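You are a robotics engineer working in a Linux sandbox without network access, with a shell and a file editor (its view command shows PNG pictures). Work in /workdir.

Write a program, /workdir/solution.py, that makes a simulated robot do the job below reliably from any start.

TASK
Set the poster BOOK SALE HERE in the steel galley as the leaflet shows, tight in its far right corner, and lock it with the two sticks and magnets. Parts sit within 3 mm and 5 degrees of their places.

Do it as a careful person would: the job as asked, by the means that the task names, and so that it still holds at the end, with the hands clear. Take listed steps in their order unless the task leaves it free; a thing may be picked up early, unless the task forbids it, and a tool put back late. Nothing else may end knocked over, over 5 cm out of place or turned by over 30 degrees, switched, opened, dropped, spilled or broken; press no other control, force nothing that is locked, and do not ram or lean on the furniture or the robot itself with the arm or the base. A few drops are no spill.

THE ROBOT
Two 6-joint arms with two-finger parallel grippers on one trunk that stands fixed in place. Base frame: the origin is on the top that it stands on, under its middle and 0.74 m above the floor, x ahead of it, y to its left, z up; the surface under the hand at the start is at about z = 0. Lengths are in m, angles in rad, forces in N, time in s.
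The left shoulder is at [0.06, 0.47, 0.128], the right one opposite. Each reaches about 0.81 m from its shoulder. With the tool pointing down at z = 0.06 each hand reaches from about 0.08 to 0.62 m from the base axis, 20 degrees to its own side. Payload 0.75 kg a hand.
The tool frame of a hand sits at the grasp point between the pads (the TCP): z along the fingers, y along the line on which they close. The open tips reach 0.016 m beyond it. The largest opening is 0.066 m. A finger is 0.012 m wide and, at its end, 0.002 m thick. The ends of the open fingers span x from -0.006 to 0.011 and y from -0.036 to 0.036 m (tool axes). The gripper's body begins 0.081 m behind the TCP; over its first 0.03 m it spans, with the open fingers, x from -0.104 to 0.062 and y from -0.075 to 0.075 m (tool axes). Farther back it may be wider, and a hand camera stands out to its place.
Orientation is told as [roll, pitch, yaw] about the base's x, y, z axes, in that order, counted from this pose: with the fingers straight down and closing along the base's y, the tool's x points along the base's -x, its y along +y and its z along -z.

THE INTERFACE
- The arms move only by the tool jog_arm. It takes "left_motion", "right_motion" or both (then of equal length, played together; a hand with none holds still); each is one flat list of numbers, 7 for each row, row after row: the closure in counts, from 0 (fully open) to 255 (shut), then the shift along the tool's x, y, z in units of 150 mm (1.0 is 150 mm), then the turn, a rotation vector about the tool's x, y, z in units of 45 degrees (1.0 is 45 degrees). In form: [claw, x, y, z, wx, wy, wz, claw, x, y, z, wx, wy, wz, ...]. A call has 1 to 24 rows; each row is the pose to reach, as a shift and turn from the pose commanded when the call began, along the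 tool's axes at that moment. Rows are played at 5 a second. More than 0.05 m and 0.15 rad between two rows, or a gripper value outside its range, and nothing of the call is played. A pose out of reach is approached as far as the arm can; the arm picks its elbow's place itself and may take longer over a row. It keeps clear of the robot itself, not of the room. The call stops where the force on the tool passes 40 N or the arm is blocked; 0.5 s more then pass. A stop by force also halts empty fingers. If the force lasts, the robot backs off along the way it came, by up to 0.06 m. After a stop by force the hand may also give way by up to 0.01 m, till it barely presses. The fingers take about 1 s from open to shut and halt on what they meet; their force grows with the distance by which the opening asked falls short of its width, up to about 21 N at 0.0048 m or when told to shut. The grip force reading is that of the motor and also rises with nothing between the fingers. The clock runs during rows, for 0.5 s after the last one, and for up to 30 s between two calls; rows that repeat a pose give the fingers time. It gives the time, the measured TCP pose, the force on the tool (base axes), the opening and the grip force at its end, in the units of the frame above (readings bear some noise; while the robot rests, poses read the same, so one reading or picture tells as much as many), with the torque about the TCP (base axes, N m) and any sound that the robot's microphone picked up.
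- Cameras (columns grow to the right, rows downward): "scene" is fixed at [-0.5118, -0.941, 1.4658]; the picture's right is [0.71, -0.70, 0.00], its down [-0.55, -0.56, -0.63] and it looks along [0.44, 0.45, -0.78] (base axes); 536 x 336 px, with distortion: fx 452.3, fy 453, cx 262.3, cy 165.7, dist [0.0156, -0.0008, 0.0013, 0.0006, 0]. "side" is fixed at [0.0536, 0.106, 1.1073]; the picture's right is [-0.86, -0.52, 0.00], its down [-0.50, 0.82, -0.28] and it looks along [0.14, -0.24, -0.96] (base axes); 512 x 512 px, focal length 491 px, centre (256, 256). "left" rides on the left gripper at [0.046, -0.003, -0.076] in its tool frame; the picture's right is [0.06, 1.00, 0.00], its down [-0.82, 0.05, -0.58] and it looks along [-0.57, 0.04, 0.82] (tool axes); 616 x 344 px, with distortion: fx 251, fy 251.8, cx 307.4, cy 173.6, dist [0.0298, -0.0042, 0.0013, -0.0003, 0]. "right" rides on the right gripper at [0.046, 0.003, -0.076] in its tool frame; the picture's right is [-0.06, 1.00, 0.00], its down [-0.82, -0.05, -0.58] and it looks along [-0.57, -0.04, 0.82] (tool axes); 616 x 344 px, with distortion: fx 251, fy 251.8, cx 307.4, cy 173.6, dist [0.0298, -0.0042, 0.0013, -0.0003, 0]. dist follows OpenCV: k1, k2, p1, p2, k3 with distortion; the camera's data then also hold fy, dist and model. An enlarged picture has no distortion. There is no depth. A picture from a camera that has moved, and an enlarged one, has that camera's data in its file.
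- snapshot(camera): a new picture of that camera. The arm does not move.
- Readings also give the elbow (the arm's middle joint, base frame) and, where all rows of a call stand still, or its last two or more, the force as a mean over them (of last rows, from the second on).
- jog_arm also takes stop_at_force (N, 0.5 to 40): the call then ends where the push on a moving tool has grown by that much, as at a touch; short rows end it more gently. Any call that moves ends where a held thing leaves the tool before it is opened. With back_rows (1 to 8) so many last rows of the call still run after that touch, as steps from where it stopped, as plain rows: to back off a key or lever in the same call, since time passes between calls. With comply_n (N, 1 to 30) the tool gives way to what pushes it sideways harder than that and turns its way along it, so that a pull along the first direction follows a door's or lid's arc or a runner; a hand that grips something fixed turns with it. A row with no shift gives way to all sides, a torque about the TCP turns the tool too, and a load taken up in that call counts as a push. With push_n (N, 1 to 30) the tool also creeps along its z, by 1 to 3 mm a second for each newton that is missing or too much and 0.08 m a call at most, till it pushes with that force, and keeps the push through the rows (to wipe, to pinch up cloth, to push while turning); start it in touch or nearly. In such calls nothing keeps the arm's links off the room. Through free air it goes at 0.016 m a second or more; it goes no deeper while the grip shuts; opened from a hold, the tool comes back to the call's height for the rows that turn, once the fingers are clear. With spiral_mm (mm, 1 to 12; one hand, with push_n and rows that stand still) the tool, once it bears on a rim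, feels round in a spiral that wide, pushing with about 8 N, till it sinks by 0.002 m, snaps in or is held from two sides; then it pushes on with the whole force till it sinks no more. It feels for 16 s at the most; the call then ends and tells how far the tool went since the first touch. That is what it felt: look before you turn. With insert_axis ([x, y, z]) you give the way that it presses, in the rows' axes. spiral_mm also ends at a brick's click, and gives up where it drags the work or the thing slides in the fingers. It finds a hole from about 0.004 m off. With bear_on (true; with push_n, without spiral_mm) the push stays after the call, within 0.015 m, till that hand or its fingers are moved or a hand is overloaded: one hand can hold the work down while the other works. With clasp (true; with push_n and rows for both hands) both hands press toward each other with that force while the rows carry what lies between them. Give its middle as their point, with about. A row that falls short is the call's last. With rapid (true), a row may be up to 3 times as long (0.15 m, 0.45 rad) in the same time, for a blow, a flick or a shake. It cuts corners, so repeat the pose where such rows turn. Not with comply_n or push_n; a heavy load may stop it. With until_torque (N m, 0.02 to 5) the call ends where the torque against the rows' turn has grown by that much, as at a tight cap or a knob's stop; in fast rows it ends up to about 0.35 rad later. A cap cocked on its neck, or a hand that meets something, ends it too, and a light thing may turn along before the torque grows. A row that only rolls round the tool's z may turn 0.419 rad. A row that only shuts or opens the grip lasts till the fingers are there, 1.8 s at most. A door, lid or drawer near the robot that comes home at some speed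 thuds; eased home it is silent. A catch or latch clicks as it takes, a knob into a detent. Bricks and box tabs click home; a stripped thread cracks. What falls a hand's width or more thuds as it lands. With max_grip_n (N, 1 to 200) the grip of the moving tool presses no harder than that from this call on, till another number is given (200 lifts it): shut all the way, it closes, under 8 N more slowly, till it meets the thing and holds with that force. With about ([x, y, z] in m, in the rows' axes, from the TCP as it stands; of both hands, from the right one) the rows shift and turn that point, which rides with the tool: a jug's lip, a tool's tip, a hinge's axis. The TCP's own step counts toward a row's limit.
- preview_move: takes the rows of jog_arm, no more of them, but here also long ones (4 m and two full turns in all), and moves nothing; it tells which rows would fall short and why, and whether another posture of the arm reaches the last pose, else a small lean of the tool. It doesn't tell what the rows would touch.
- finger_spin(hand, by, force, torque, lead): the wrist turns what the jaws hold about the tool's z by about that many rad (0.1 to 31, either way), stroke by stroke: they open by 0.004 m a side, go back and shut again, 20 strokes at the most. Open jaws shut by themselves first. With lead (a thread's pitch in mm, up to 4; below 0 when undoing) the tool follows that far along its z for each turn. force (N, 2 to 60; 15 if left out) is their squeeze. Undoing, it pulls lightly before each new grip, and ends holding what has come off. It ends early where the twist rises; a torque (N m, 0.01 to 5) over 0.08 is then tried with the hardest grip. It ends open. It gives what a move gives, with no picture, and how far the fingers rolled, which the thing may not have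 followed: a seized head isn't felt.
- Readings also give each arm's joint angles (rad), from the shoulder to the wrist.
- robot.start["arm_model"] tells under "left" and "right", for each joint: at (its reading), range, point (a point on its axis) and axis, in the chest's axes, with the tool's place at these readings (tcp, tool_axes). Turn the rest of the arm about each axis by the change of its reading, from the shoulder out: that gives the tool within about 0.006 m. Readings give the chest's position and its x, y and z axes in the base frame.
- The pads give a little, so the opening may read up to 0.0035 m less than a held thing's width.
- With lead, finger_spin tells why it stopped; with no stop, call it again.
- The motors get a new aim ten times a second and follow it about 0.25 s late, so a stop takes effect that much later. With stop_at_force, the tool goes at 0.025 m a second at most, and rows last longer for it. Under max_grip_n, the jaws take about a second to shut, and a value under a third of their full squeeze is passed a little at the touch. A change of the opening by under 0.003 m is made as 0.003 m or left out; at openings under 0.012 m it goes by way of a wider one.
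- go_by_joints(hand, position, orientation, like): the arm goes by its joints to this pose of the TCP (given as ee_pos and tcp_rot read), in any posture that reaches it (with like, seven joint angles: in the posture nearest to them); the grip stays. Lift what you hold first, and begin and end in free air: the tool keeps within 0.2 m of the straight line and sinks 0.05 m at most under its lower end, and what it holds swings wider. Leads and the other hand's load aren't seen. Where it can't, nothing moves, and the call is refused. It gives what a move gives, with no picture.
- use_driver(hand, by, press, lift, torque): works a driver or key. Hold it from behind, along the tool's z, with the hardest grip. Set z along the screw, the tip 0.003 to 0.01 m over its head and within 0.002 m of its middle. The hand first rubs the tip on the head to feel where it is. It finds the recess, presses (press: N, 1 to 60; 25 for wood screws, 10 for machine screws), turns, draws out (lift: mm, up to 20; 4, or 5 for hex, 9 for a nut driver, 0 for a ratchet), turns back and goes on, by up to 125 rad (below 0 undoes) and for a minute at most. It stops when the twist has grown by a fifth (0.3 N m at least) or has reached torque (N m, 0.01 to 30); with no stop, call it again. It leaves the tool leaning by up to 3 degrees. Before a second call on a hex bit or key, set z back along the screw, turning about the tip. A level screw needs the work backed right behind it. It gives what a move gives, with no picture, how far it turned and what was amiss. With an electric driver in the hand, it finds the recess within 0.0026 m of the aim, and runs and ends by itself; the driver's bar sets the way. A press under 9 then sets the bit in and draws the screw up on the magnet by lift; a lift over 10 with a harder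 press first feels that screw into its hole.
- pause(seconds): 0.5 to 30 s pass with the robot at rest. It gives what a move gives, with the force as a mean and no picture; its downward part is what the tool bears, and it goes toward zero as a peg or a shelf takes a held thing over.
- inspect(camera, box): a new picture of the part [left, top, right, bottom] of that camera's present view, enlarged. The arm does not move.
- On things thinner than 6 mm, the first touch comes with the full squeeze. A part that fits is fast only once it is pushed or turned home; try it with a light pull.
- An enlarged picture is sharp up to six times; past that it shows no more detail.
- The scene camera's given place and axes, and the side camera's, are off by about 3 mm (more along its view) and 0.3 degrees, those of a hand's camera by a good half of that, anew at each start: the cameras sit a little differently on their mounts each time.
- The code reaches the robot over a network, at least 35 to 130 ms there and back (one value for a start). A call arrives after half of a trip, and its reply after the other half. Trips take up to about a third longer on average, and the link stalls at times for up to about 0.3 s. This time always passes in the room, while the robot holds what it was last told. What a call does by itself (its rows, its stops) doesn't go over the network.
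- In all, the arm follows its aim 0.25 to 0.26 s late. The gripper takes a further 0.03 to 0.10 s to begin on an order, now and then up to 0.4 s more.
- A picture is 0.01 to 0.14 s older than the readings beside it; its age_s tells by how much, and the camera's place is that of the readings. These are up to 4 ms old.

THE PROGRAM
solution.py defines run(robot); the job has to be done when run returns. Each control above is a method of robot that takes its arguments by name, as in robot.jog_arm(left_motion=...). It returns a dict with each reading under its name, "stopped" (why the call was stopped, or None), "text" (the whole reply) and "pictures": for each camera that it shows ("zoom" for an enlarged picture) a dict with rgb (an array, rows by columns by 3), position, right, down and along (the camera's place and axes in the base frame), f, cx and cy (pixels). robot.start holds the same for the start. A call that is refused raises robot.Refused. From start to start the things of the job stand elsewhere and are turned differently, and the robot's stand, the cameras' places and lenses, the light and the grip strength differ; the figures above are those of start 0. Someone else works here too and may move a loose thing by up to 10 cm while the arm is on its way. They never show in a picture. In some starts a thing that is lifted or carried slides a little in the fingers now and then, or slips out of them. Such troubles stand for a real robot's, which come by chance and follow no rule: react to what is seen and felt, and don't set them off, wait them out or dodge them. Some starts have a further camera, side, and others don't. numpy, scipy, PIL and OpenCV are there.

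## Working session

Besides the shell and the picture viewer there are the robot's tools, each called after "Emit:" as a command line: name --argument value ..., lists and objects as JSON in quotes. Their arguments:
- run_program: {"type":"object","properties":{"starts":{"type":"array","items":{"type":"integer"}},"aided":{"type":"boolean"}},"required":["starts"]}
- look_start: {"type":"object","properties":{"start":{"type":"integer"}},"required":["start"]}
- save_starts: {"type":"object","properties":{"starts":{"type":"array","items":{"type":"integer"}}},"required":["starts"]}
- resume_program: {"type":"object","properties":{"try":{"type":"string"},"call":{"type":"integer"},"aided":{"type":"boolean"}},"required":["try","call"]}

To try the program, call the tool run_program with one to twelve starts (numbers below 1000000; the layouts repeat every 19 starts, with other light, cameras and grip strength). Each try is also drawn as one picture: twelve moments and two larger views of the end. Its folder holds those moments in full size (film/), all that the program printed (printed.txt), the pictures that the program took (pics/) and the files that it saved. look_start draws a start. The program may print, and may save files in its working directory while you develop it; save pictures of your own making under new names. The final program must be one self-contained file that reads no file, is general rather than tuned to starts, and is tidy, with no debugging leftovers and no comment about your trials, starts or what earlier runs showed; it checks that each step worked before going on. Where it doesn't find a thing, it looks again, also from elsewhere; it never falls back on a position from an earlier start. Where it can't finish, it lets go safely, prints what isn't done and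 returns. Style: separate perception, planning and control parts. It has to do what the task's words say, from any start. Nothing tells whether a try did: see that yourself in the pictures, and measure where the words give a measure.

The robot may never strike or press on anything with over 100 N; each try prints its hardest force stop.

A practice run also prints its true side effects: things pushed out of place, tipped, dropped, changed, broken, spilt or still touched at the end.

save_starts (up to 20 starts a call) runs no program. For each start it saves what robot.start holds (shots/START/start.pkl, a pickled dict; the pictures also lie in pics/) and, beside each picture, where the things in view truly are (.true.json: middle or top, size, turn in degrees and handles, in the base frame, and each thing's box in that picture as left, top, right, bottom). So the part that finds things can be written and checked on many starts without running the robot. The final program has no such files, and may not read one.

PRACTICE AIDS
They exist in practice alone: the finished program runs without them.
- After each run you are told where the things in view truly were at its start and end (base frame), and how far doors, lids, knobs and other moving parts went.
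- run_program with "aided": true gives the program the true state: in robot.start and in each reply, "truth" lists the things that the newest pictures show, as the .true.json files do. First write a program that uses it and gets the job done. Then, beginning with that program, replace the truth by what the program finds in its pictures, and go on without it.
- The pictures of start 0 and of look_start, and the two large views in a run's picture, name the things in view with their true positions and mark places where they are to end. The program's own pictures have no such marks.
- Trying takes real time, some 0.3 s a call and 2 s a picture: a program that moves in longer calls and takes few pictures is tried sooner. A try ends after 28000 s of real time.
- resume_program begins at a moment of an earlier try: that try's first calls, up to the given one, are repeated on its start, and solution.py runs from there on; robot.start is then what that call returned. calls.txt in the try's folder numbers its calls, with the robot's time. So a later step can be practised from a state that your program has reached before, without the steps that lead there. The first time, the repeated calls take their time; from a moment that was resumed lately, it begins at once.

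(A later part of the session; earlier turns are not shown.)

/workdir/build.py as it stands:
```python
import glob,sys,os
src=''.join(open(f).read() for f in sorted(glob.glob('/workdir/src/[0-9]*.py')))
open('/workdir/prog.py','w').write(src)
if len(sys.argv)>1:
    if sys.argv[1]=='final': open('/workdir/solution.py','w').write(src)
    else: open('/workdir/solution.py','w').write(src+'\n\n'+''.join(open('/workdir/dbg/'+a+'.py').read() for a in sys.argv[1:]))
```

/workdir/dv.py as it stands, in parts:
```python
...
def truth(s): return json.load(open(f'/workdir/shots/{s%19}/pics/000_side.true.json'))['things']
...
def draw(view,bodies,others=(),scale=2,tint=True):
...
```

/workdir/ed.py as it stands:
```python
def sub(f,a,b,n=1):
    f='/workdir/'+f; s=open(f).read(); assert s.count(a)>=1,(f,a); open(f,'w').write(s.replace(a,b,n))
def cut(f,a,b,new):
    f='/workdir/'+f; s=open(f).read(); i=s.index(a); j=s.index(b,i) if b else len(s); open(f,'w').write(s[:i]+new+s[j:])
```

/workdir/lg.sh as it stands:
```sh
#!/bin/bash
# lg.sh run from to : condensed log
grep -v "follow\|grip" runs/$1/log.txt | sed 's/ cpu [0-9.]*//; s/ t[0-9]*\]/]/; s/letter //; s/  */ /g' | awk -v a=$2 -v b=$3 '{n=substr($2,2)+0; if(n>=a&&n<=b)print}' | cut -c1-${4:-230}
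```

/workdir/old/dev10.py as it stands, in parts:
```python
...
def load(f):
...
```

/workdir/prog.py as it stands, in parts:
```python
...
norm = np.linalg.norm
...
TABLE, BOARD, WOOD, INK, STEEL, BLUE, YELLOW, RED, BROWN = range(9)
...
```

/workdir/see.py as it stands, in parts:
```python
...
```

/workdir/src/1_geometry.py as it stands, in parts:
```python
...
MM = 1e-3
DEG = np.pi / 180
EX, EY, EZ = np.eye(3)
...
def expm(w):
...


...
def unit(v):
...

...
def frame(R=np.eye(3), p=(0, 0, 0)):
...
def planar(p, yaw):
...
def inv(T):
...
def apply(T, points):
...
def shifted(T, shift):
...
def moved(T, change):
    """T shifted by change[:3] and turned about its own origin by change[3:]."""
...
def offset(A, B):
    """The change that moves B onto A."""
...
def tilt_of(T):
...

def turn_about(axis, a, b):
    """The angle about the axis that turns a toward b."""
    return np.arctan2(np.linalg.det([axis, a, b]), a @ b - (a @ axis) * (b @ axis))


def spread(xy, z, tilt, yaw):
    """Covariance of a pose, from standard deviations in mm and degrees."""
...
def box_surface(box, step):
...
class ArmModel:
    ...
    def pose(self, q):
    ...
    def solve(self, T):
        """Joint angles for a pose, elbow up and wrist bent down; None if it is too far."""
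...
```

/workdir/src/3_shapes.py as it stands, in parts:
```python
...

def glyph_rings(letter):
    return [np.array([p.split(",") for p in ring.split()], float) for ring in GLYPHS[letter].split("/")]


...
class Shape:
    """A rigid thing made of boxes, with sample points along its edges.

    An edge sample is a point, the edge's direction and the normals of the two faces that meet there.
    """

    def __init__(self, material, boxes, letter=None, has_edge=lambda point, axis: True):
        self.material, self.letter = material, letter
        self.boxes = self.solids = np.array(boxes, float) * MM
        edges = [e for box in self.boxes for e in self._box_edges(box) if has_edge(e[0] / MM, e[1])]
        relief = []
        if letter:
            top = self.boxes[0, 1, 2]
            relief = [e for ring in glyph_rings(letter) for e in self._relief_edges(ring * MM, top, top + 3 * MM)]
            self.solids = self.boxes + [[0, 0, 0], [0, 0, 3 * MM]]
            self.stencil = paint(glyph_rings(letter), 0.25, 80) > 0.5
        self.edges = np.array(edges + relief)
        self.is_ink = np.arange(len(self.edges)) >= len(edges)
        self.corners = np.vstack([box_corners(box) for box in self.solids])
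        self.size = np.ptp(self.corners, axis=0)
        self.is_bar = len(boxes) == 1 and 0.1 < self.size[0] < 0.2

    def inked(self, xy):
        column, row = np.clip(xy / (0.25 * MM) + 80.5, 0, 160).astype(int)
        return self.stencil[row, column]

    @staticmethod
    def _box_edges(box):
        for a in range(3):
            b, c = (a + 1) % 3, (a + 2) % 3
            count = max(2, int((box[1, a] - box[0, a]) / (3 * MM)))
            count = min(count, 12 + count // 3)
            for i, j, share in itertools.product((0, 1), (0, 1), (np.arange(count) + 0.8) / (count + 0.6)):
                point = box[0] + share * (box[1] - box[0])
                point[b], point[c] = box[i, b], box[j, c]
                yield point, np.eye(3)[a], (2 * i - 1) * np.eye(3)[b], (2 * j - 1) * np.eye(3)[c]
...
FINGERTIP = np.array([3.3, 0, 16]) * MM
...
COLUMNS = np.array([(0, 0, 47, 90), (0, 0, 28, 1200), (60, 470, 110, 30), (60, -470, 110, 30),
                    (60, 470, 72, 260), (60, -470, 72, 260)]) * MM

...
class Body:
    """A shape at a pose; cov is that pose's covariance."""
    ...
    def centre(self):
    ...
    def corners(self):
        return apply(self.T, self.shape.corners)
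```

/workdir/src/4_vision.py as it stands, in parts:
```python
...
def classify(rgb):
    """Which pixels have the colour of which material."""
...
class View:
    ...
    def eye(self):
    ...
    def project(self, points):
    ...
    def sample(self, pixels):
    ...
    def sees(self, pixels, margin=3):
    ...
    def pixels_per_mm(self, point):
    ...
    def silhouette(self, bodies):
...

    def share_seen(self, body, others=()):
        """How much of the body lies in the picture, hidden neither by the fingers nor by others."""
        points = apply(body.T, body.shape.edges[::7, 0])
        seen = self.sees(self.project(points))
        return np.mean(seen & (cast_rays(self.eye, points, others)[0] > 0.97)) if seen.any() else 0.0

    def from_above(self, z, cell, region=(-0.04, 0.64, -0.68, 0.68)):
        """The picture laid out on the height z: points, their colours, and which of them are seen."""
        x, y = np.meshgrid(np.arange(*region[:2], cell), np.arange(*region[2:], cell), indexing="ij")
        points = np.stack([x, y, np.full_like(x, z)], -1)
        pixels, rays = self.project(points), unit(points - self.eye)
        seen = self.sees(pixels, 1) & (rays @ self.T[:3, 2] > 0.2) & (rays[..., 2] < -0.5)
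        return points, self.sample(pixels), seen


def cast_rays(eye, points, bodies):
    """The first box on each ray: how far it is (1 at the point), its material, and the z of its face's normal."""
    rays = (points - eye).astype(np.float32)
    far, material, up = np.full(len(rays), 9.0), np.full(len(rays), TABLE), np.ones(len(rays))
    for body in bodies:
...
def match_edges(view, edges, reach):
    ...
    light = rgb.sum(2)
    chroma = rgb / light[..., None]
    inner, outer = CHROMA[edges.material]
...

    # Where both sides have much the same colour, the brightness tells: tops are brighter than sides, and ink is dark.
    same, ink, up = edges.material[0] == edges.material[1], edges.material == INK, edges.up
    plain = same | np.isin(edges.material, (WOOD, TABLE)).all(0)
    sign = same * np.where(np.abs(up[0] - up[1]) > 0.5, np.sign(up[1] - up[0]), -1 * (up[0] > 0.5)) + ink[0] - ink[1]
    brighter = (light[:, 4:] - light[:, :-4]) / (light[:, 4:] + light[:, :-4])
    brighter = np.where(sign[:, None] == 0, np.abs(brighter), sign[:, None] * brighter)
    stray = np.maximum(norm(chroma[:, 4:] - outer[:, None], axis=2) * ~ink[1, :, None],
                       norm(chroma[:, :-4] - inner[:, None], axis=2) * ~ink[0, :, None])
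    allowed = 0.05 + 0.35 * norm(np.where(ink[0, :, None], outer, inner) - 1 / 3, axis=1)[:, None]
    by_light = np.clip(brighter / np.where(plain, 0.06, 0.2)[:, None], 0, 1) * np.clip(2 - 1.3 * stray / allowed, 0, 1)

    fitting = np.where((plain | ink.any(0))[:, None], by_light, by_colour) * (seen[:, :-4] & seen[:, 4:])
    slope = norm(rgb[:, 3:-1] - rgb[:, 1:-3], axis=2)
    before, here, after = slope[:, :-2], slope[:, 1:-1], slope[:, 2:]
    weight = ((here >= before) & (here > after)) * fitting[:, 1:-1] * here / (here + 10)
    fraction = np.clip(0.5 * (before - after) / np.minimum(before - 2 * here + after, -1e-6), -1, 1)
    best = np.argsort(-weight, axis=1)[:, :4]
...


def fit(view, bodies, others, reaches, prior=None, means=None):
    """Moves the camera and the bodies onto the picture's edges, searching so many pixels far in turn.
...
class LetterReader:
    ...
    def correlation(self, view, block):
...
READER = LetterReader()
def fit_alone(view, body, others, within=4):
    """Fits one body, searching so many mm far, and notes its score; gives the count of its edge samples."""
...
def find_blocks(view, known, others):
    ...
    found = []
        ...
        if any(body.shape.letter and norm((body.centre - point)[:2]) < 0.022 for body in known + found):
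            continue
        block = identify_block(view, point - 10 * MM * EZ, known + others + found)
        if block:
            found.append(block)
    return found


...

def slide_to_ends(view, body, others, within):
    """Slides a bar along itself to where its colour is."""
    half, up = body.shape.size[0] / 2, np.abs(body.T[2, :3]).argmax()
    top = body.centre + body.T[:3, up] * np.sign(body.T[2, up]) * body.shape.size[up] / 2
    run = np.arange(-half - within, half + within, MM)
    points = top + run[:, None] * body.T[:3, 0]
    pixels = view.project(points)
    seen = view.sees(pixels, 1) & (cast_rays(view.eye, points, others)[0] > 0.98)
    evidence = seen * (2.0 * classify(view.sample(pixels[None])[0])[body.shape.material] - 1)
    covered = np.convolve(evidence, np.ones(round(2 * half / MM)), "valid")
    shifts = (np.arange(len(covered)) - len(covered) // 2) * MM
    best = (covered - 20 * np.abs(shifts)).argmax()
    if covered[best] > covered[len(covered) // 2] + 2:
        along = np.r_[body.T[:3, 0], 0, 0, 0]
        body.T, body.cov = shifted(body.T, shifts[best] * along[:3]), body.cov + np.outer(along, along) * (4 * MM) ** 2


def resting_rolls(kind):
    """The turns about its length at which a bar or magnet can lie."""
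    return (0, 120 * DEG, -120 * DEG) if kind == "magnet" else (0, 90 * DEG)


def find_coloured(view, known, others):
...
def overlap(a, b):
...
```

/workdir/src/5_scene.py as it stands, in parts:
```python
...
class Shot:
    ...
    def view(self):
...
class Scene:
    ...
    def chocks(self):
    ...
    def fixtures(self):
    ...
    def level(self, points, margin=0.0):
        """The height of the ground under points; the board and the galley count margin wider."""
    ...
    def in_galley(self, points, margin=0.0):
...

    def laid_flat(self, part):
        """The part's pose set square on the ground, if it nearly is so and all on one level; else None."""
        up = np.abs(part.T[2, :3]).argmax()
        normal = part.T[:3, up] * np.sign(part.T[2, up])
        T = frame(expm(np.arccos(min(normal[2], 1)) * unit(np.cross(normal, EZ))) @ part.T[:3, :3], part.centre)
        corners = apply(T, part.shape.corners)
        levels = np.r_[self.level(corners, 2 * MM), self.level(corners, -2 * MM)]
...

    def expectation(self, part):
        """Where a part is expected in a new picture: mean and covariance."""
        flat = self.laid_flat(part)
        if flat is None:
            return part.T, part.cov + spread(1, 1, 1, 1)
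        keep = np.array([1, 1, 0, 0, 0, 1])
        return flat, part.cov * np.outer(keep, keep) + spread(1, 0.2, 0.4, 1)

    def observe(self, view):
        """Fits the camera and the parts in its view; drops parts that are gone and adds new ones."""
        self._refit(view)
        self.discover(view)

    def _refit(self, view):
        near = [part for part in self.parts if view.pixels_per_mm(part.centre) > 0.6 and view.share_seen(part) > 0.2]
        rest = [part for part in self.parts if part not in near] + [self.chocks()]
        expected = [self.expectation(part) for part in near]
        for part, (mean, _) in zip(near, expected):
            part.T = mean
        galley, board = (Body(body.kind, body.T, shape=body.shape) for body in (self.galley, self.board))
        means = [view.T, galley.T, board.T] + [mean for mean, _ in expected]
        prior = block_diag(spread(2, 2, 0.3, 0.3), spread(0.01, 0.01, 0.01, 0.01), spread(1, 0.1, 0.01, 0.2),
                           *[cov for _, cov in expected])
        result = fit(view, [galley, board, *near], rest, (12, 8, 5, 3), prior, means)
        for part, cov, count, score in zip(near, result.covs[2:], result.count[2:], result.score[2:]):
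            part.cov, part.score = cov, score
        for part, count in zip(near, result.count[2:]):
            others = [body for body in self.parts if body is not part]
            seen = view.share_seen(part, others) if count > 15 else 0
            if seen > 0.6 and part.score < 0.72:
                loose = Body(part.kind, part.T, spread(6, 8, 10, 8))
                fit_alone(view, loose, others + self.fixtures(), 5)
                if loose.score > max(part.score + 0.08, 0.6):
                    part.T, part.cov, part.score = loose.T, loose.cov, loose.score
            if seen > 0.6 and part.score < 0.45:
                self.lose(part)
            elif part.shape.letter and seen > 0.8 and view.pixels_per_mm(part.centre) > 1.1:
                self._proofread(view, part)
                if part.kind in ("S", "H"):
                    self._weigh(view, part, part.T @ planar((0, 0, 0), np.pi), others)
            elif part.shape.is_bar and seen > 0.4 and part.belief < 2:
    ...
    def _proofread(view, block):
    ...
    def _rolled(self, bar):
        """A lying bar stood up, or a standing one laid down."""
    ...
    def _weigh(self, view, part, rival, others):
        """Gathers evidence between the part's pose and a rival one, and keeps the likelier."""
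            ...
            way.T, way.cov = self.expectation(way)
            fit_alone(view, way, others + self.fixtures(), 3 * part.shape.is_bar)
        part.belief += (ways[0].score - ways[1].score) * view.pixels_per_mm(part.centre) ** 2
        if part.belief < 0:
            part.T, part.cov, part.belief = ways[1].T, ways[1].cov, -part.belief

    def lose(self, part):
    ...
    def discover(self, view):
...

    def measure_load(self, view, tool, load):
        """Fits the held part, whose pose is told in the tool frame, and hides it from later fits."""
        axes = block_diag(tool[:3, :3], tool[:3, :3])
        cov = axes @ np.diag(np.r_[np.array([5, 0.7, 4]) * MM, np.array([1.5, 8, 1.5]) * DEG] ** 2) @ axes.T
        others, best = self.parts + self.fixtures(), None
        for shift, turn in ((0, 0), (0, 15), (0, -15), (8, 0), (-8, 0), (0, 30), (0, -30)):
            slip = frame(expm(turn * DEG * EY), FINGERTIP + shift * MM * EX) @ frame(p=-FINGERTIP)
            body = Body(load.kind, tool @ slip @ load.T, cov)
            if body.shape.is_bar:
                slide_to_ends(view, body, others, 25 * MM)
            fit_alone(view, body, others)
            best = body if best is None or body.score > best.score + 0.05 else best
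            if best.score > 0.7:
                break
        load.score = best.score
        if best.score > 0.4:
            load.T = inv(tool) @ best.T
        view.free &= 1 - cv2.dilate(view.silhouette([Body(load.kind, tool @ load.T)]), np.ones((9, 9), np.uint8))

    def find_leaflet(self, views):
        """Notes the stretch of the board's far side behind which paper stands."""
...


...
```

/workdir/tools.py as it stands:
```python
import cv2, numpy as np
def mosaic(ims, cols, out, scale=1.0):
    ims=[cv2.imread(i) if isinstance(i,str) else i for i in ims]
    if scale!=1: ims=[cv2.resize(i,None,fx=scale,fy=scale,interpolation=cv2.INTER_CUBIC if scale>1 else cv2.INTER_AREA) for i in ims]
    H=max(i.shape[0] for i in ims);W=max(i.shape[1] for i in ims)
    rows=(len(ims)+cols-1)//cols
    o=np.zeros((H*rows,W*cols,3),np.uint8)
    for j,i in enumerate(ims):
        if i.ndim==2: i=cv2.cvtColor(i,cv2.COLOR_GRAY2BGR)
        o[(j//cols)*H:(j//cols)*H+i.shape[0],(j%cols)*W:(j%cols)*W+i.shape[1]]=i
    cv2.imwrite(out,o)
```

View /workdir/tmp/a.png

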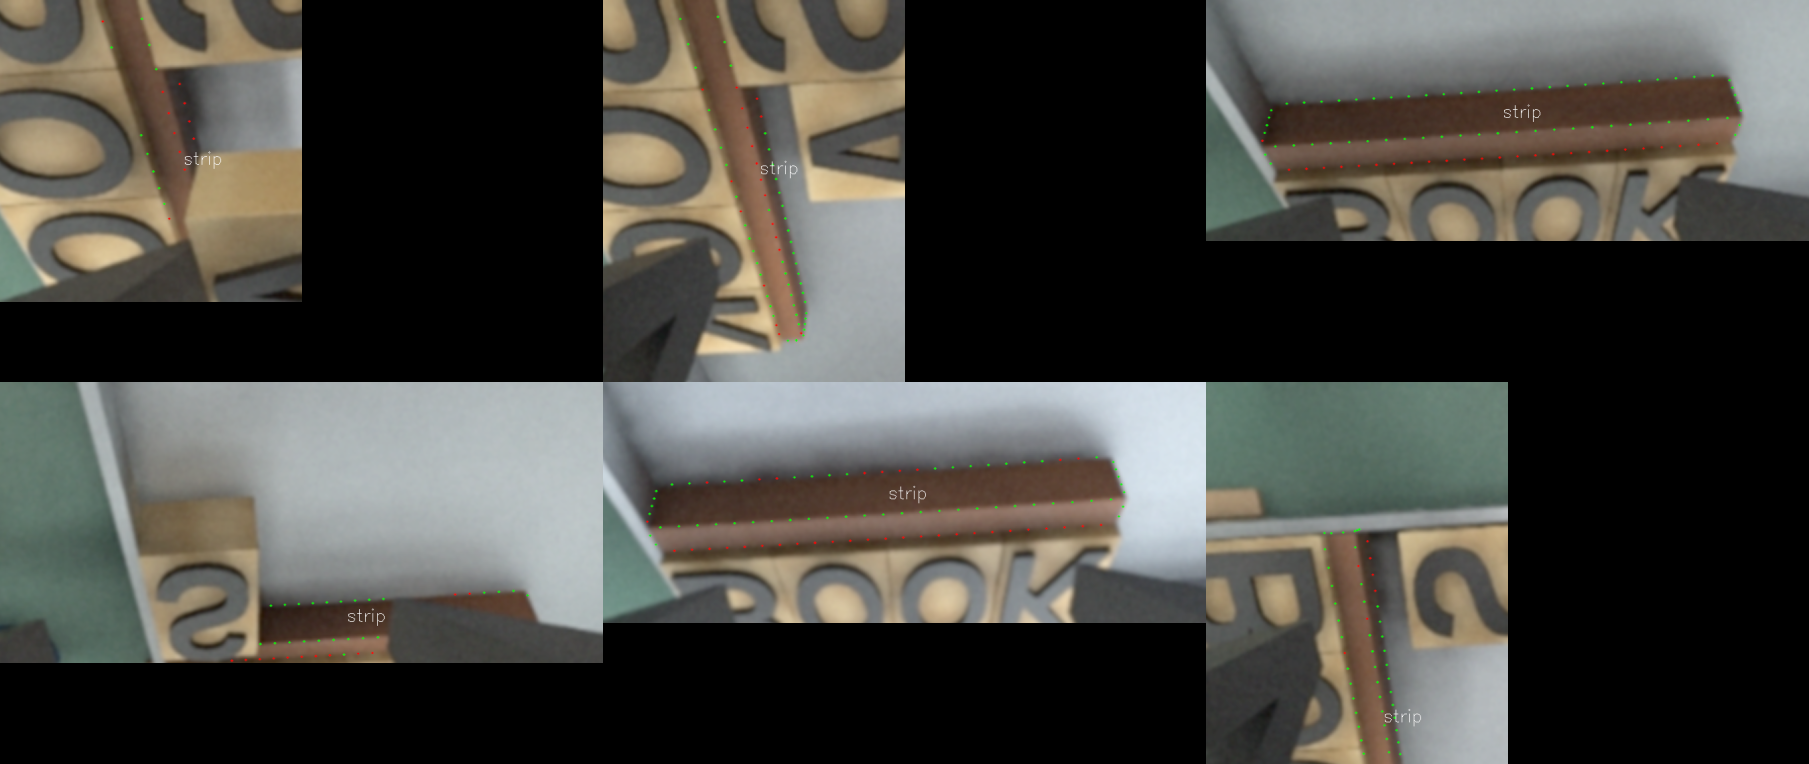

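```bash
cd /workdir; python - <<'E'
from ed import *
cut('src/4_vision.py','    # Where both sides have much','    slope = norm(rgb[:, 3:-1]','''    # Where both sides have much the same colour, the brightness tells: tops are brighter than sides, and ink is dark.
    same, ink, up = edges.material[0] == edges.material[1], edges.material == INK, edges.up
    plain = same | np.isin(edges.material, (WOOD, TABLE)).all(0)
    sign = np.where(np.abs(up[0] - up[1]) > 0.5, np.sign(up[1] - up[0]), -1 * (same & (up[0] > 0.5)))
    sign = np.where(ink.any(0), 1.0 * ink[0] - ink[1], sign * (same | ~plain))[:, None]
    brighter = (light[:, 4:] - light[:, :-4]) / (light[:, 4:] + light[:, :-4])
    brighter = np.where(sign == 0, np.abs(brighter), sign * brighter)
    stray = np.maximum(norm(chroma[:, 4:] - outer[:, None], axis=2) * ~ink[1, :, None],
                       norm(chroma[:, :-4] - inner[:, None], axis=2) * ~ink[0, :, None])
    allowed = 0.05 + 0.35 * norm(np.where(ink[0, :, None], outer, inner) - 1 / 3, axis=1)[:, None]
    by_light = np.clip(brighter / np.where(plain, 0.06, 0.15)[:, None], 0, 1) * np.clip(2 - 1.3 * stray / allowed, 0, 1)
    by_light *= (plain | np.isin(edges.material, (WOOD, INK, BROWN)).all(0))[:, None]
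    by_colour *= ~(plain | ink.any(0))[:, None]

    fitting = np.maximum(by_light, by_colour) * (seen[:, :-4] & seen[:, 4:])
''')
E
python t6.py; python t4.py
```

```text
78 0.44811860645244805 [1.68 0.   0.02]
79 0.6739002984922626 [ 1.02 -0.07  0.07]
67 0.8189087649951473 [ 0.54 -0.09 -0.08]
73 0.8017793311977723 [ 0.19  0.03 -0.05]
59 0.7870135671243805 [ 0.22 -0.28 -0.08]
71 0.7201356196520755 [ 0.82 -0.45  0.08]
block q 0.4 0.7 seen 0 n 2 score 0.90 min 0.85 mean [0.55 0.07 0.  ] sd [0.39 0.24 0.19] max [0.44 0.31 0.19]
block q 0.4 0.7 seen 0.6 n 28 score 0.86 min 0.83 mean [ 0.42  2.08 -0.13] sd [0.19 0.84 0.15] max [0.43 2.55 0.47]
block q 0.7 1 seen 0 n 18 score 0.72 min 0.35 mean [ 0.44 -0.09  0.2 ] sd [0.23 0.53 0.48] max [0.65 1.02 0.81]
block q 0.7 1 seen 0.6 n 44 score 0.89 min 0.66 mean [ 0.25  0.15 -0.04] sd [0.26 0.4  0.19] max [0.67 0.78 0.75]
block q 1 1.4 seen 0 n 6 score 0.80 min 0.46 mean [ 0.62 -0.4   0.17] sd [0.33 1.15 0.29] max [0.7  2.93 0.55]
block q 1 1.4 seen 0.6 n 35 score 0.89 min 0.76 mean [0.56 0.17 0.03] sd [0.22 0.46 0.24] max [0.6  1.59 0.54]
block q 1.4 2 seen 0 n 14 score 0.89 min 0.80 mean [0.35 0.16 0.13] sd [0.26 0.36 0.11] max [0.68 1.02 0.39]
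block q 1.4 2 seen 0.6 n 10 score 0.87 min 0.78 mean [ 0.37 -0.   -0.09] sd [0.27 0.23 0.2 ] max [0.59 0.34 0.56]
strip q 0.7 1 seen 0 n 2 score 0.83 min 0.80 mean [ 0.25 -0.06 -0.42] sd [0.02 0.05 0.06] max [0.37 0.1  0.48]
strip q 1 1.4 seen 0.6 n 5 score 0.74 min 0.67 mean [ 0.76 -0.28  0.21] sd [0.21 0.18 0.27] max [0.39 0.51 0.57]
strip q 1.4 2 seen 0 n 1 score 0.38 min 0.38 mean [ 1.51 -0.    0.04] sd [0. 0. 0.] max [0.91 0.   0.04]
```

```bash
cd /workdir; ./lg.sh 009_start4 51 67 140 | grep "load\|RECOV"; S=1 C=3 python see.py 009_start4 52 53 54 55 63 67 >/dev/null
```

```text
[185 p52] look l fix [ 0.9 0.9 -1.1] 0.3 load [11.9 -0.4 -9.7] [-0. -3.6 0.3] s0.92 | B 0.4 -0.9 0.2 s0.64; O 0.4 -0.6 -1.0 s0.68; O 0.4 -0.
[187 p53] look l fix [ 0.7 1. -1.2] 0.4 load [11.5 -0.1 -7.9] [ 0.2 -3.4 0.5] s0.82 | B 0.3 -0.7 -0.2 s0.67; O 0.4 -0.5 -0.6 s0.75; O 0.4 -0
[189 p54] look l fix [ 0.7 0.7 -0.5] 0.3 load [ 4.3 0. -2.5] [ 0.2 -1.9 0.3] s0.83 | B 0.3 -0.6 -0.0 s0.69; O 0.4 -0.5 -0.5 s0.74; O 0.4 -0.
[197 p54] RECOVER "something is in the hand's way"
[200 p55] look l fix [ 0.7 1. -0.5] 0.3 load [-25.1 0.2 17.3] [ 0.1 -10.6 -1.5] s0.88 | B 0.3 -0.5 0.2 s0.66; O 0.4 -0.3 -0.5 s0.75; O 0.5 -
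[203 p56] look l fix [ 1.1 0.7 -0.4] 0.5 load [-1.9 0. 1.2] [ 0. 0.3 -0.1] s0.86 | B 0.3 -0.5 0.2 s0.66; O 0.8 -0.5 -0.7 s0.80; O 0.9 -0.4 -
[234 p63] look l fix [-0.1 1. -0.9] 0.2 load [-1. -0.1 -1.3] [-0.2 0.7 -0.5] s0.90 | B 0.2 -0.3 0.1 s0.61; O 0.3 -0.6 -0.7 s0.76; O 0.2 -0.4
[254 p67] look r fix [-0.2 -0.6 -0.1] 0.3 load [ 1.9 -0.2 1.4] [-0.2 -1. -0.1] s0.90 | B 0.2 -0.3 0.1 s0.61; O 0.2 -0.1 -0.2 s0.82; O 0.3 0.
```

View /workdir/tmp/a.png

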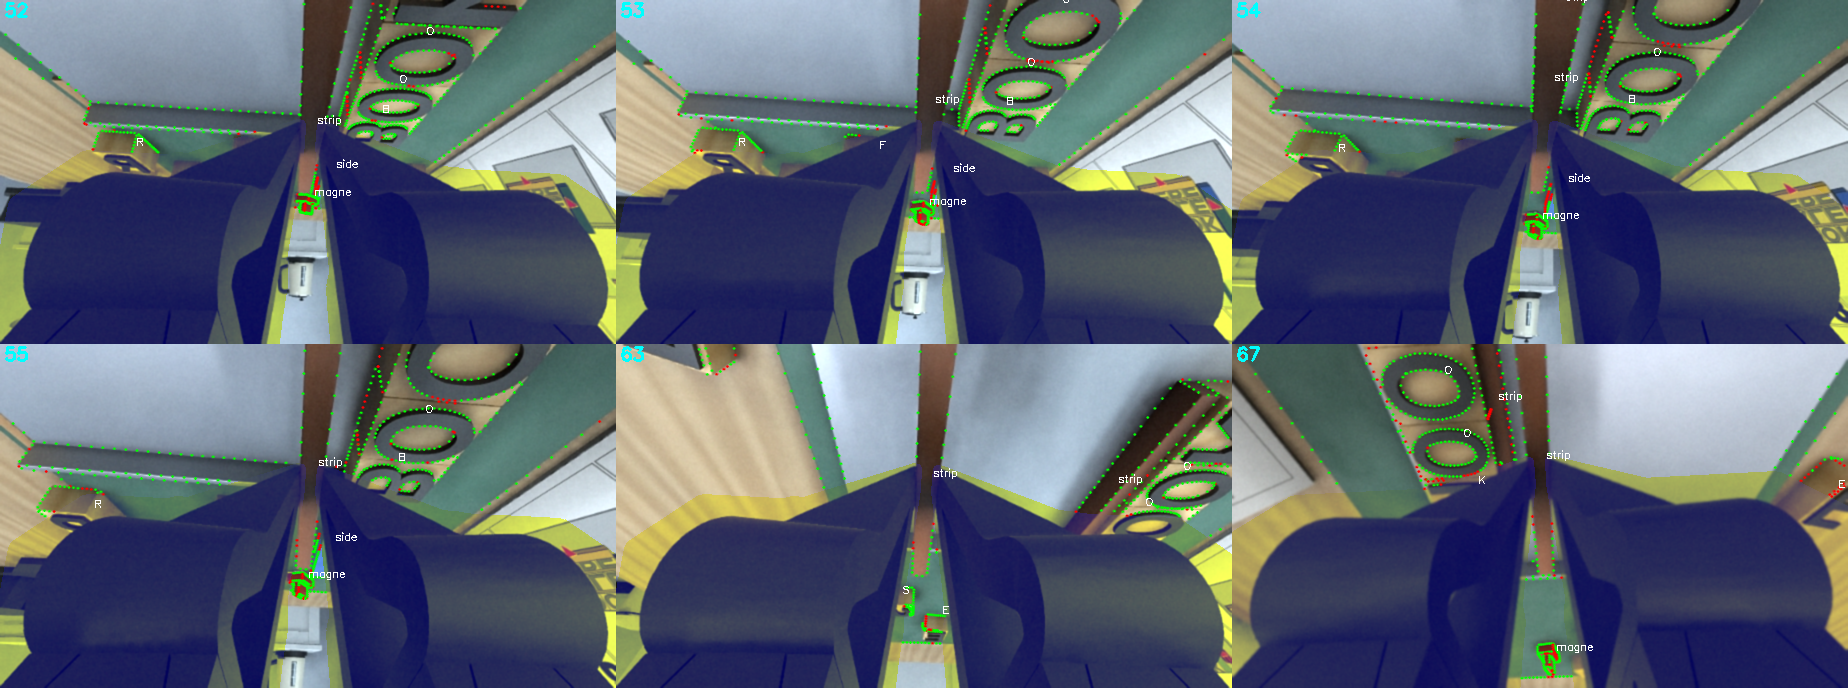

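```bash
cd /workdir; python - <<'E'
from ed import *
f='src/3_shapes.py'
sub(f,'''        self.size = np.ptp(self.corners, axis=0)
''','''        self.size = np.ptp(self.corners, axis=0)
        self.core = np.vstack([box_surface(box + [[SKIN], [-SKIN]], 8 * MM) for box in self.solids
                               if (box[1] - box[0]).min() > 2 * SKIN] or [self.corners])
''')
sub(f,'''    An edge sample is a point, the edge's direction and the normals of the two faces that meet there.
''','''    An edge sample is a point, the edge's direction and the normals of the two faces that meet there.
    The core is a set of points that lie SKIN deep under the surface.
''')
sub(f,'''

def glyph_rings''','''
SKIN = 2.5 * MM


def glyph_rings''')
sub(f,'(60, 470, 72, 260), (60, -470, 72, 260)','(60, 470, 92, 260), (60, -470, 92, 260)')
f='src/4_vision.py'
cut(f,'    def share_seen','    def from_above','''    def share_seen(self, body, others=()):
        """How much of the body's upper half lies in the picture, hidden neither by the fingers nor by others."""
        points = apply(body.T, body.shape.edges[::5, 0])
        points = points[points[:, 2] > points[:, 2].min() + 0.4 * np.ptp(points[:, 2])]
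        seen = self.sees(self.project(points))
        return np.mean(seen & (cast_rays(self.eye, points, others)[0] > 0.93)) if seen.any() else 0.0

    def sharpness(self, point):
        """Pixels per mm on a level surface, in its most foreshortened direction."""
        return self.pixels_per_mm(point) * max(unit(self.eye - point)[2], 0.05)

    def colour_share(self, body, others):
        """How much of what should show of the body has its colour."""
        points = apply(body.T, body.shape.core)
        pixels = self.project(points)
        seen = self.sees(pixels) & (cast_rays(self.eye, points, [body])[0] < cast_rays(self.eye, points, others)[0])
        return classify(self.sample(pixels[None])[0])[body.shape.material][seen].sum() / max(seen.sum(), 1)

''')
f='src/5_scene.py'
sub(f,'''    def laid_flat(self, part):
        """The part's pose set square on the ground, if it nearly is so and all on one level; else None."""
        up = np.abs(part.T[2, :3]).argmax()
        normal = part.T[:3, up] * np.sign(part.T[2, up])
        T = frame(expm(np.arccos(min(normal[2], 1)) * unit(np.cross(normal, EZ))) @ part.T[:3, :3], part.centre)
        corners''','''    def around(self, *but):
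        return [part for part in self.parts if part not in but] + self.fixtures()

    @staticmethod
    def clearance(part, others):
        """How far the part could sink till it met something; below zero if it lies too deep."""
        points = apply(part.T, part.shape.core)
        far = cast_rays(part.centre + 4 * EZ, points, others)[0]
        return min(4 * (far.min() - 1), points[:, 2].min()) - SKIN

    def laid_flat(self, part):
        """The part's pose set square on the ground, if it nearly is so and all on one level; else None."""
        T = squared(part.T)
        corners''')
cut(f,'    def expectation','    @staticmethod\n    def _proofread','''    def expectation(self, part):
        """Where a part is expected in a new picture: mean and covariance."""
        flat = self.laid_flat(part)
        if flat is None:
            return part.T, part.cov + spread(1, 1, 1, 1)
        keep, drift = np.array([1, 1, 0, 0, 0, 1]), 0.15 if self.in_galley(part.centre) else 1
        return flat, part.cov * np.outer(keep, keep) + spread(drift, 0.2, 0.4, drift)

    def disturb(self, points):
        """Notes that the hand has worked at these points, so that the parts about them may have shifted."""
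        for part in self.parts:
            distance = norm(part.corners()[:, None] - points, axis=2).min()
            shift = 1.5 if distance < 0.04 else 0.5 * (distance < 0.2)
            part.cov = part.cov + spread(shift, 0, 0, shift)

    def observe(self, view):
        """Fits the camera and the parts in its view; drops parts that are gone and adds new ones."""
        shares = {part: view.share_seen(part, self.around(part)) for part in self.parts
                  if view.pixels_per_mm(part.centre) > 0.6}
        shares = {part: share for part, share in shares.items() if share > 0.2}
        for part in self._track(view, shares):
            if view.sharpness(part.centre) > 0.6 and shares[part] > 0.5:
                self._check(view, part, shares[part])
        self.discover(view)

    def _track(self, view, shares):
        """Fits the camera and the parts together; a part follows the picture as far as that can be trusted."""
        near, fitted = list(shares), []
        expected = [self.expectation(part) for part in near]
        biases = [spread(1, 0.1, 0.1, 1) * 0.2 / view.sharpness(part.centre) ** 3 / shares[part] for part in near]
        for part, (mean, _) in zip(near, expected):
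            part.T = mean
        galley, board = (Body(body.kind, body.T, shape=body.shape) for body in (self.galley, self.board))
        prior = block_diag(spread(2, 2, 0.3, 0.3), spread(0.01, 0.01, 0.01, 0.01), spread(1, 0.1, 0.01, 0.2),
                           *[cov + bias for (_, cov), bias in zip(expected, biases)])
        rest = [part for part in self.parts if part not in near] + [self.chocks()]
        result = fit(view, [galley, board, *near], rest, (12, 8, 5, 3), prior)
        for i, (part, (mean, cov), bias) in enumerate(zip(near, expected, biases), 2):
            change, part.score = offset(part.T, mean), result.score[i]
            gain = cov @ np.linalg.inv(cov + bias) * np.clip(4 * part.score - 1.6, 0, 1)
            if part.score > 0.65 and change @ np.linalg.solve(cov + bias, change) > 16:
                part.cov = result.covs[i] + bias
            else:
                part.T, part.cov = moved(mean, gain @ change), cov - gain @ (cov + bias - result.covs[i]) @ gain.T
            if result.count[i] > 15:
                fitted.append(part)
        return fitted

    def _check(self, view, part, share):
        """Makes sure that a part in clear view is where, what and which way up it is thought to be."""
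        others, flat = self.around(part), self.laid_flat(part) is not None
        if part.score < 0.7 or not flat:
            self._seek(view, part, others)
        if part.score < 0.5:
            if (READER.correlation(view, part) < 0.6 if part.shape.letter else view.colour_share(part, others) < 0.75):
                self.lose(part)
        elif part.shape.letter:
            if share > 0.8 and view.sharpness(part.centre) > 0.9:
                self._proofread(view, part)
                if part.kind in ("S", "H") and not self.in_galley(part.centre):
                    self._weigh(view, part, part.T @ planar((0, 0, 0), np.pi), others)
        elif part.shape.is_bar:
            slid = Body(part.kind, part.T, self.expectation(part)[1])
            if slide_to_ends(view, slid, others, 60 * MM):
                fit_alone(view, slid, others, 1)
                part.adopt(slid)
            if part.belief < 2:
                self._weigh(view, part, self._rolled(part), others)

    def _seek(self, view, part, others):
        """Searches farther for the part's pose."""
        free = Body(part.kind, part.T, spread(6, 8, 10, 8))
        fit_alone(view, free, others, 5)
        starts = [free.T, part.T] + [self._rolled(part)] * part.shape.is_bar
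        best = max((self.rested(view, Body(part.kind, T), others) for T in starts), key=self._merit)
        margin = 0.1 if self.laid_flat(part) is not None else 0.02
        if best.score > 0.55 and self._merit(best) > self._merit(part) + margin:
            part.adopt(best)

    def _merit(self, part):
        """How likely a fitted pose is: lying flat is the rule, and hovering is not possible."""
        if self.laid_flat(part) is not None:
            return part.score + 0.1 + 0.05 * (tilt_of(part.T) < 30 * DEG)
        others = [body for body in self.around() if body.kind != part.kind or not overlap(body, part)]
        return part.score - np.clip(abs(self.clearance(part, others)) / (20 * MM) - 0.1, 0, 0.3)

    def rested(self, view, part, others):
        """The part slid along its line of sight onto the ground, flat or as it leans, whichever fits better."""
        ray = (part.centre - view.eye) / (view.eye[2] - part.centre[2])
        T = squared(part.T)
        depth = apply(T, part.shape.corners)[:, 2].min() - self.level(part.centre)
        flat = Body(part.kind, shifted(T, depth * ray), spread(4, 0.2, 0.4, 4))
        leaning = Body(part.kind, shifted(part.T, self.clearance(part, others) * ray), spread(4, 1.5, 5, 4))
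        for way in (flat, leaning):
            fit_alone(view, way, others, 3)
        return max(flat, leaning, key=self._merit)

''')
sub(f,'fit_alone(view, way, others + self.fixtures(), 3 * part.shape.is_bar)','fit_alone(view, way, others, 3 * part.shape.is_bar)')
sub(f,'''            part.T, part.cov, part.belief = ways[1].T, ways[1].cov, -part.belief
''','''            part.adopt(ways[1])
            part.belief = -part.belief
''')
sub(f,'''                continue
            self.parts.append(part)
''','''                continue
            part = max(part, self.rested(view, part, self.around()), key=self._merit)
            self.parts.append(part)
''')
cut(f,'    def measure_load','    def find_leaflet','''    def measure_load(self, view, tool, load):
        """Fits the held part, whose pose is told in the tool frame, and hides it from later fits."""
        axes, others, best = block_diag(tool[:3, :3], tool[:3, :3]), self.around(), None
        for shift, turn in ((0, 0), (0, 12), (0, -12), (8, 0), (-8, 0), (0, 25), (0, -25), (0, 40), (0, -40)):
            slip = frame(expm(turn * DEG * EY), FINGERTIP + shift * MM * EX) @ frame(p=-FINGERTIP)
            doubt = np.r_[np.array([4, 0.7, 2.5]) * MM, np.array([1.5, 5, 1.5]) * DEG]
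            body = Body(load.kind, tool @ slip @ load.T, axes @ np.diag(doubt ** 2) @ axes.T)
            if body.shape.is_bar:
                slide_to_ends(view, body, others, 20 * MM, 25 * MM)
            fit_alone(view, body, others, 3)
            if best is None or body.score > max(best.score + 0.08, 0.6):
                best = body
            if best.score > 0.78:
                break
        load.score = best.score
        if best.score > 0.55:
            load.T = inv(tool) @ best.T
        view.free &= 1 - cv2.dilate(view.silhouette([Body(load.kind, tool @ load.T)]), np.ones((9, 9), np.uint8))

'''.replace(', 20 * MM, 25 * MM)',', 20 * MM)'))
sub('src/1_geometry.py','''def turn_about''','''def squared(T):
    """T turned the least so that one of its axes is upright."""
    up = np.abs(T[2, :3]).argmax()
    normal = T[:3, up] * np.sign(T[2, up])
    return moved(T, np.r_[0, 0, 0, np.arccos(min(normal[2], 1)) * unit(np.cross(normal, EZ))])


def turn_about''')
sub('src/3_shapes.py','''        return apply(self.T, self.shape.corners)
''','''        return apply(self.T, self.shape.corners)

    def adopt(self, other):
        self.T, self.cov, self.score = other.T, other.cov, other.score
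''')
f='src/4_vision.py'
cut(f,'def slide_to_ends','def resting_rolls','''def slide_to_ends(view, body, others, within):
    """Slides a bar along itself to where its colour is; tells whether it had to."""
    half, up = body.shape.size[0] / 2, np.abs(body.T[2, :3]).argmax()
    top = body.centre + body.T[:3, up] * np.sign(body.T[2, up]) * body.shape.size[up] / 2
    run = np.arange(-half - within, half + within, MM)
    points = top + run[:, None] * body.T[:3, 0]
    pixels = view.project(points)
    seen = view.sees(pixels, 1) & (cast_rays(view.eye, points, others)[0] > 0.98)
    seen &= (np.abs(run) < half) | (cast_rays(view.eye, points, [body])[0] > 8)
    weight = np.minimum(norm(np.gradient(pixels, axis=0), axis=1), 2)
    evidence = seen * weight * (2.0 * classify(view.sample(pixels[None])[0])[body.shape.material] - 1)
    covered = np.convolve(evidence, np.ones(round(2 * half / MM)), "valid")
    shifts = (np.arange(len(covered)) - len(covered) // 2) * MM
    best = (covered - 50 * np.abs(shifts)).argmax()
    if covered[best] < covered[len(covered) // 2] + 6:
        return False
    along = np.r_[body.T[:3, 0], 0, 0, 0]
    body.T, body.cov = shifted(body.T, shifts[best] * along[:3]), body.cov + np.outer(along, along) * (4 * MM) ** 2
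    return True


''')
E
python t2.py runs/008_start* | grep -v "^\[\|^galley"
```

```text
Traceback (most recent call last):
  File "/workdir/t2.py", line 8, in <module>
    job.survey(); Arm.shoot=o
    ~~~~~~~~~~^^
  File "/workdir/prog.py", line 1827, in survey
    scene.observe(shot.view())
    ~~~~~~~~~~~~~^^^^^^^^^^^^^
  File "/workdir/prog.py", line 962, in observe
    self._check(view, part, shares[part])
    ~~~~~~~~~~~^^^^^^^^^^^^^^^^^^^^^^^^^^
  File "/workdir/prog.py", line 992, in _check
    self._seek(view, part, others)
    ~~~~~~~~~~^^^^^^^^^^^^^^^^^^^^
  File "/workdir/prog.py", line 1013, in _seek
    starts = [free.T, part.T] + [self._rolled(part)] * part.shape.is_bar
                                ~~~~~~~~~~~~~~~~~~~~~^~~~~~~~~~~~~~~~~~~
TypeError: can't multiply sequence by non-int of type 'numpy.bool'
```

```bash
cd /workdir; python - <<'E'
from ed import *
sub('src/5_scene.py','starts = [free.T, part.T] + [self._rolled(part)] * part.shape.is_bar','starts = [free.T, part.T, self._rolled(part)] if part.shape.is_bar else [free.T]')
E
python t2.py runs/008_start* runs/009_start4| grep -v "^\["; cat t2.py
```

```text
galley [ 433.24 -183.71   13.  ] -0.14 board [-79.01  95.27] [array([-0.42,  0.03])] t 19.1
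0 mean [-5.74 -2.67 -0.42 -0.05] sd [0.99 0.49 0.37 0.68] extra [('magnet', [367, 275, 22], 0), ('F', [327, -244, 21], 0), ('magnet', [372, -438, 21], 0), ('P', [250, 195, 21], 0)]
galley [ 440.08 -126.15   13.  ] 0.21 board [-79.03  96.24] [array([-0.42,  0.03])] t 11.2
1 mean [ 0.5   4.04 -0.42 -0.13] sd [1.22 0.41 0.22 0.54] extra [('magnet', [503, 294, 24], 2), ('F', [334, -187, 21], 0), ('magnet', [389, -492, 13], 0), ('P', [254, 250, 21], 0)]
galley [438.25 -28.17  13.  ] 0.74 board [-79.03  96.45] [array([-0.42,  0.03])] t 13.1
2 mean [-2.26  1.33 -0.1   0.71] sd [3.38 1.6  0.55 0.81] extra [('F', [333, -90, 21], 0), ('magnet', [377, -340, 22], 3), ('P', [249, 347, 21], 0), ('magnet', [447, 404, 23], 2)]
galley [ 436.39 -128.77   13.  ] 0.14 board [-79.25  96.01] [array([-0.42,  0.03])] t 16.1
3 mean [-3.21  2.09 -0.9   0.38] sd [1.19 1.   1.47 1.  ] extra [('magnet', [476, 268, 21], 0), ('F', [330, -190, 21], 0), ('magnet', [386, -420, 22], 0), ('P', [251, 249, 21], 0)]
     O e=[-6.5  5.  -4.7] dyaw=4 tilt 1/27 sc 0.70
     strip e=[-2.1  3.9 -4.8] dyaw=-1 tilt 121/0 sc 0.47
galley [ 441.31 -122.94   13.  ] 0.58 board [-79.23  95.89] [array([-0.42,  0.03])] t 11.5
4 mean [ 1.02  7.08 -1.07  0.31] sd [2.64 1.17 1.99 0.81] extra [('P', [253, 253, 21], 0), ('magnet', [379, 261, 22], 0), ('F', [336, -185, 21], 0), ('magnet', [391, -349, 22], 0), ('L', [489, -333, 36], 13)]
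     strip e=[ 1.9  9.6 -5.5] dyaw=-2 tilt 104/11 sc 0.60
     strip e=[-2.6  8.8  0.6] dyaw=0 tilt 1/0 sc 0.88
     E e=[ 0.8  7.  -7. ] dyaw=0 tilt 7/0 sc 0.83
     foot stick e=[ 4.5  8.4 -0. ] dyaw=1 tilt 0/0 sc 0.92
from dv import *
for d in sys.argv[1:]:
    s=int(d.split('start')[1]); rb=Replay(d,strict=False); job=Job(rb); t=time.time()
    shots=[]; o=Arm.shoot
    def shoot(self): shots.append(o(self)); return shots[-1]
    Arm.shoot=shoot
    for a in job.arms: a.take_command()
    job.survey(); Arm.shoot=o
    sc=job.scene
    print('galley',sc.galley.centre*1e3,round(yaw_of(sc.galley.T)/DEG,2),'board',(inv(sc.galley.T)@sc.board.T)[:2,3]*1e3,[l.shape.boxes[0,:,1] for l in sc.leaflet],'t %.1f'%(time.time()-t))
    for a in job.arms: print(a.model.errors[:6]/DEG,a.model.errors[6:]*100,(a.model.mount-a.model.read_mount)[:3,3]*1e3)
    compare(sc,s)
    pickle.dump((shots,sc.galley.T,sc.board.T,[(p.kind,p.T) for p in sc.parts]),open(f'tmp/shots{s}.pkl','wb'))
```

```bash
cd /workdir; cat > t7.py <<'E'
# t7.py start:x,y ... crops of survey shots around a point
from dv import *
ims=[]
for a in sys.argv[1:]:
    s,xy=a.split(':'); p=np.r_[[float(u)*MM for u in xy.split(',')],0.02]
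    shots,G,B,parts=pickle.load(open(f'tmp/shots{s}.pkl','rb')); parts=[Body(k,T) for k,T in parts]
    vs=[(i,sh.view()) for i,sh in enumerate(shots)]
    vs=[(i,v) for i,v in vs if v.sees(v.project(p),12) and (p-v.eye)@v.T[:3,2]>0 and v.sharpness(p)>.45]
    for i,v in vs[:6]:
        im=draw(v,[q for q in parts if norm(q.centre-p)<.05],[],3,False); c=(v.project(p)*3).astype(int)
        im=cv2.copyMakeBorder(im,150,150,150,150,0)[c[1]:c[1]+300,c[0]:c[0]+300].copy(); cv2.putText(im,f'{s}:{i} {v.sharpness(p):.2f}',(4,16),0,.5,(255,255,0),1); ims.append(im)
mosaic(ims,6,'tmp/a.png')
E
python t7.py 1:389,-492 4:489,-333 3:217,395 4:516,240; python -c "
from dv import *
print([(t['name'],t['centre'],t['yaw']) for t in truth(3) if 'strip' in t['name']],[(t['name'],t['centre'],t['yaw']) for t in truth(4) if ' e ' in t['name']])"
```

```text
[('thin spacing strip', [0.481, 0.02, 0.017], 79.0), ('thin spacing strip', [0.505, 0.344, 0.017], -51.0)] [('letter e block', [0.176, 0.006, 0.012], -16.0), ('letter e block', [0.165, -0.285, 0.012], -174.0), ('letter e block', [0.308, -0.339, 0.021], -2.0)]
```

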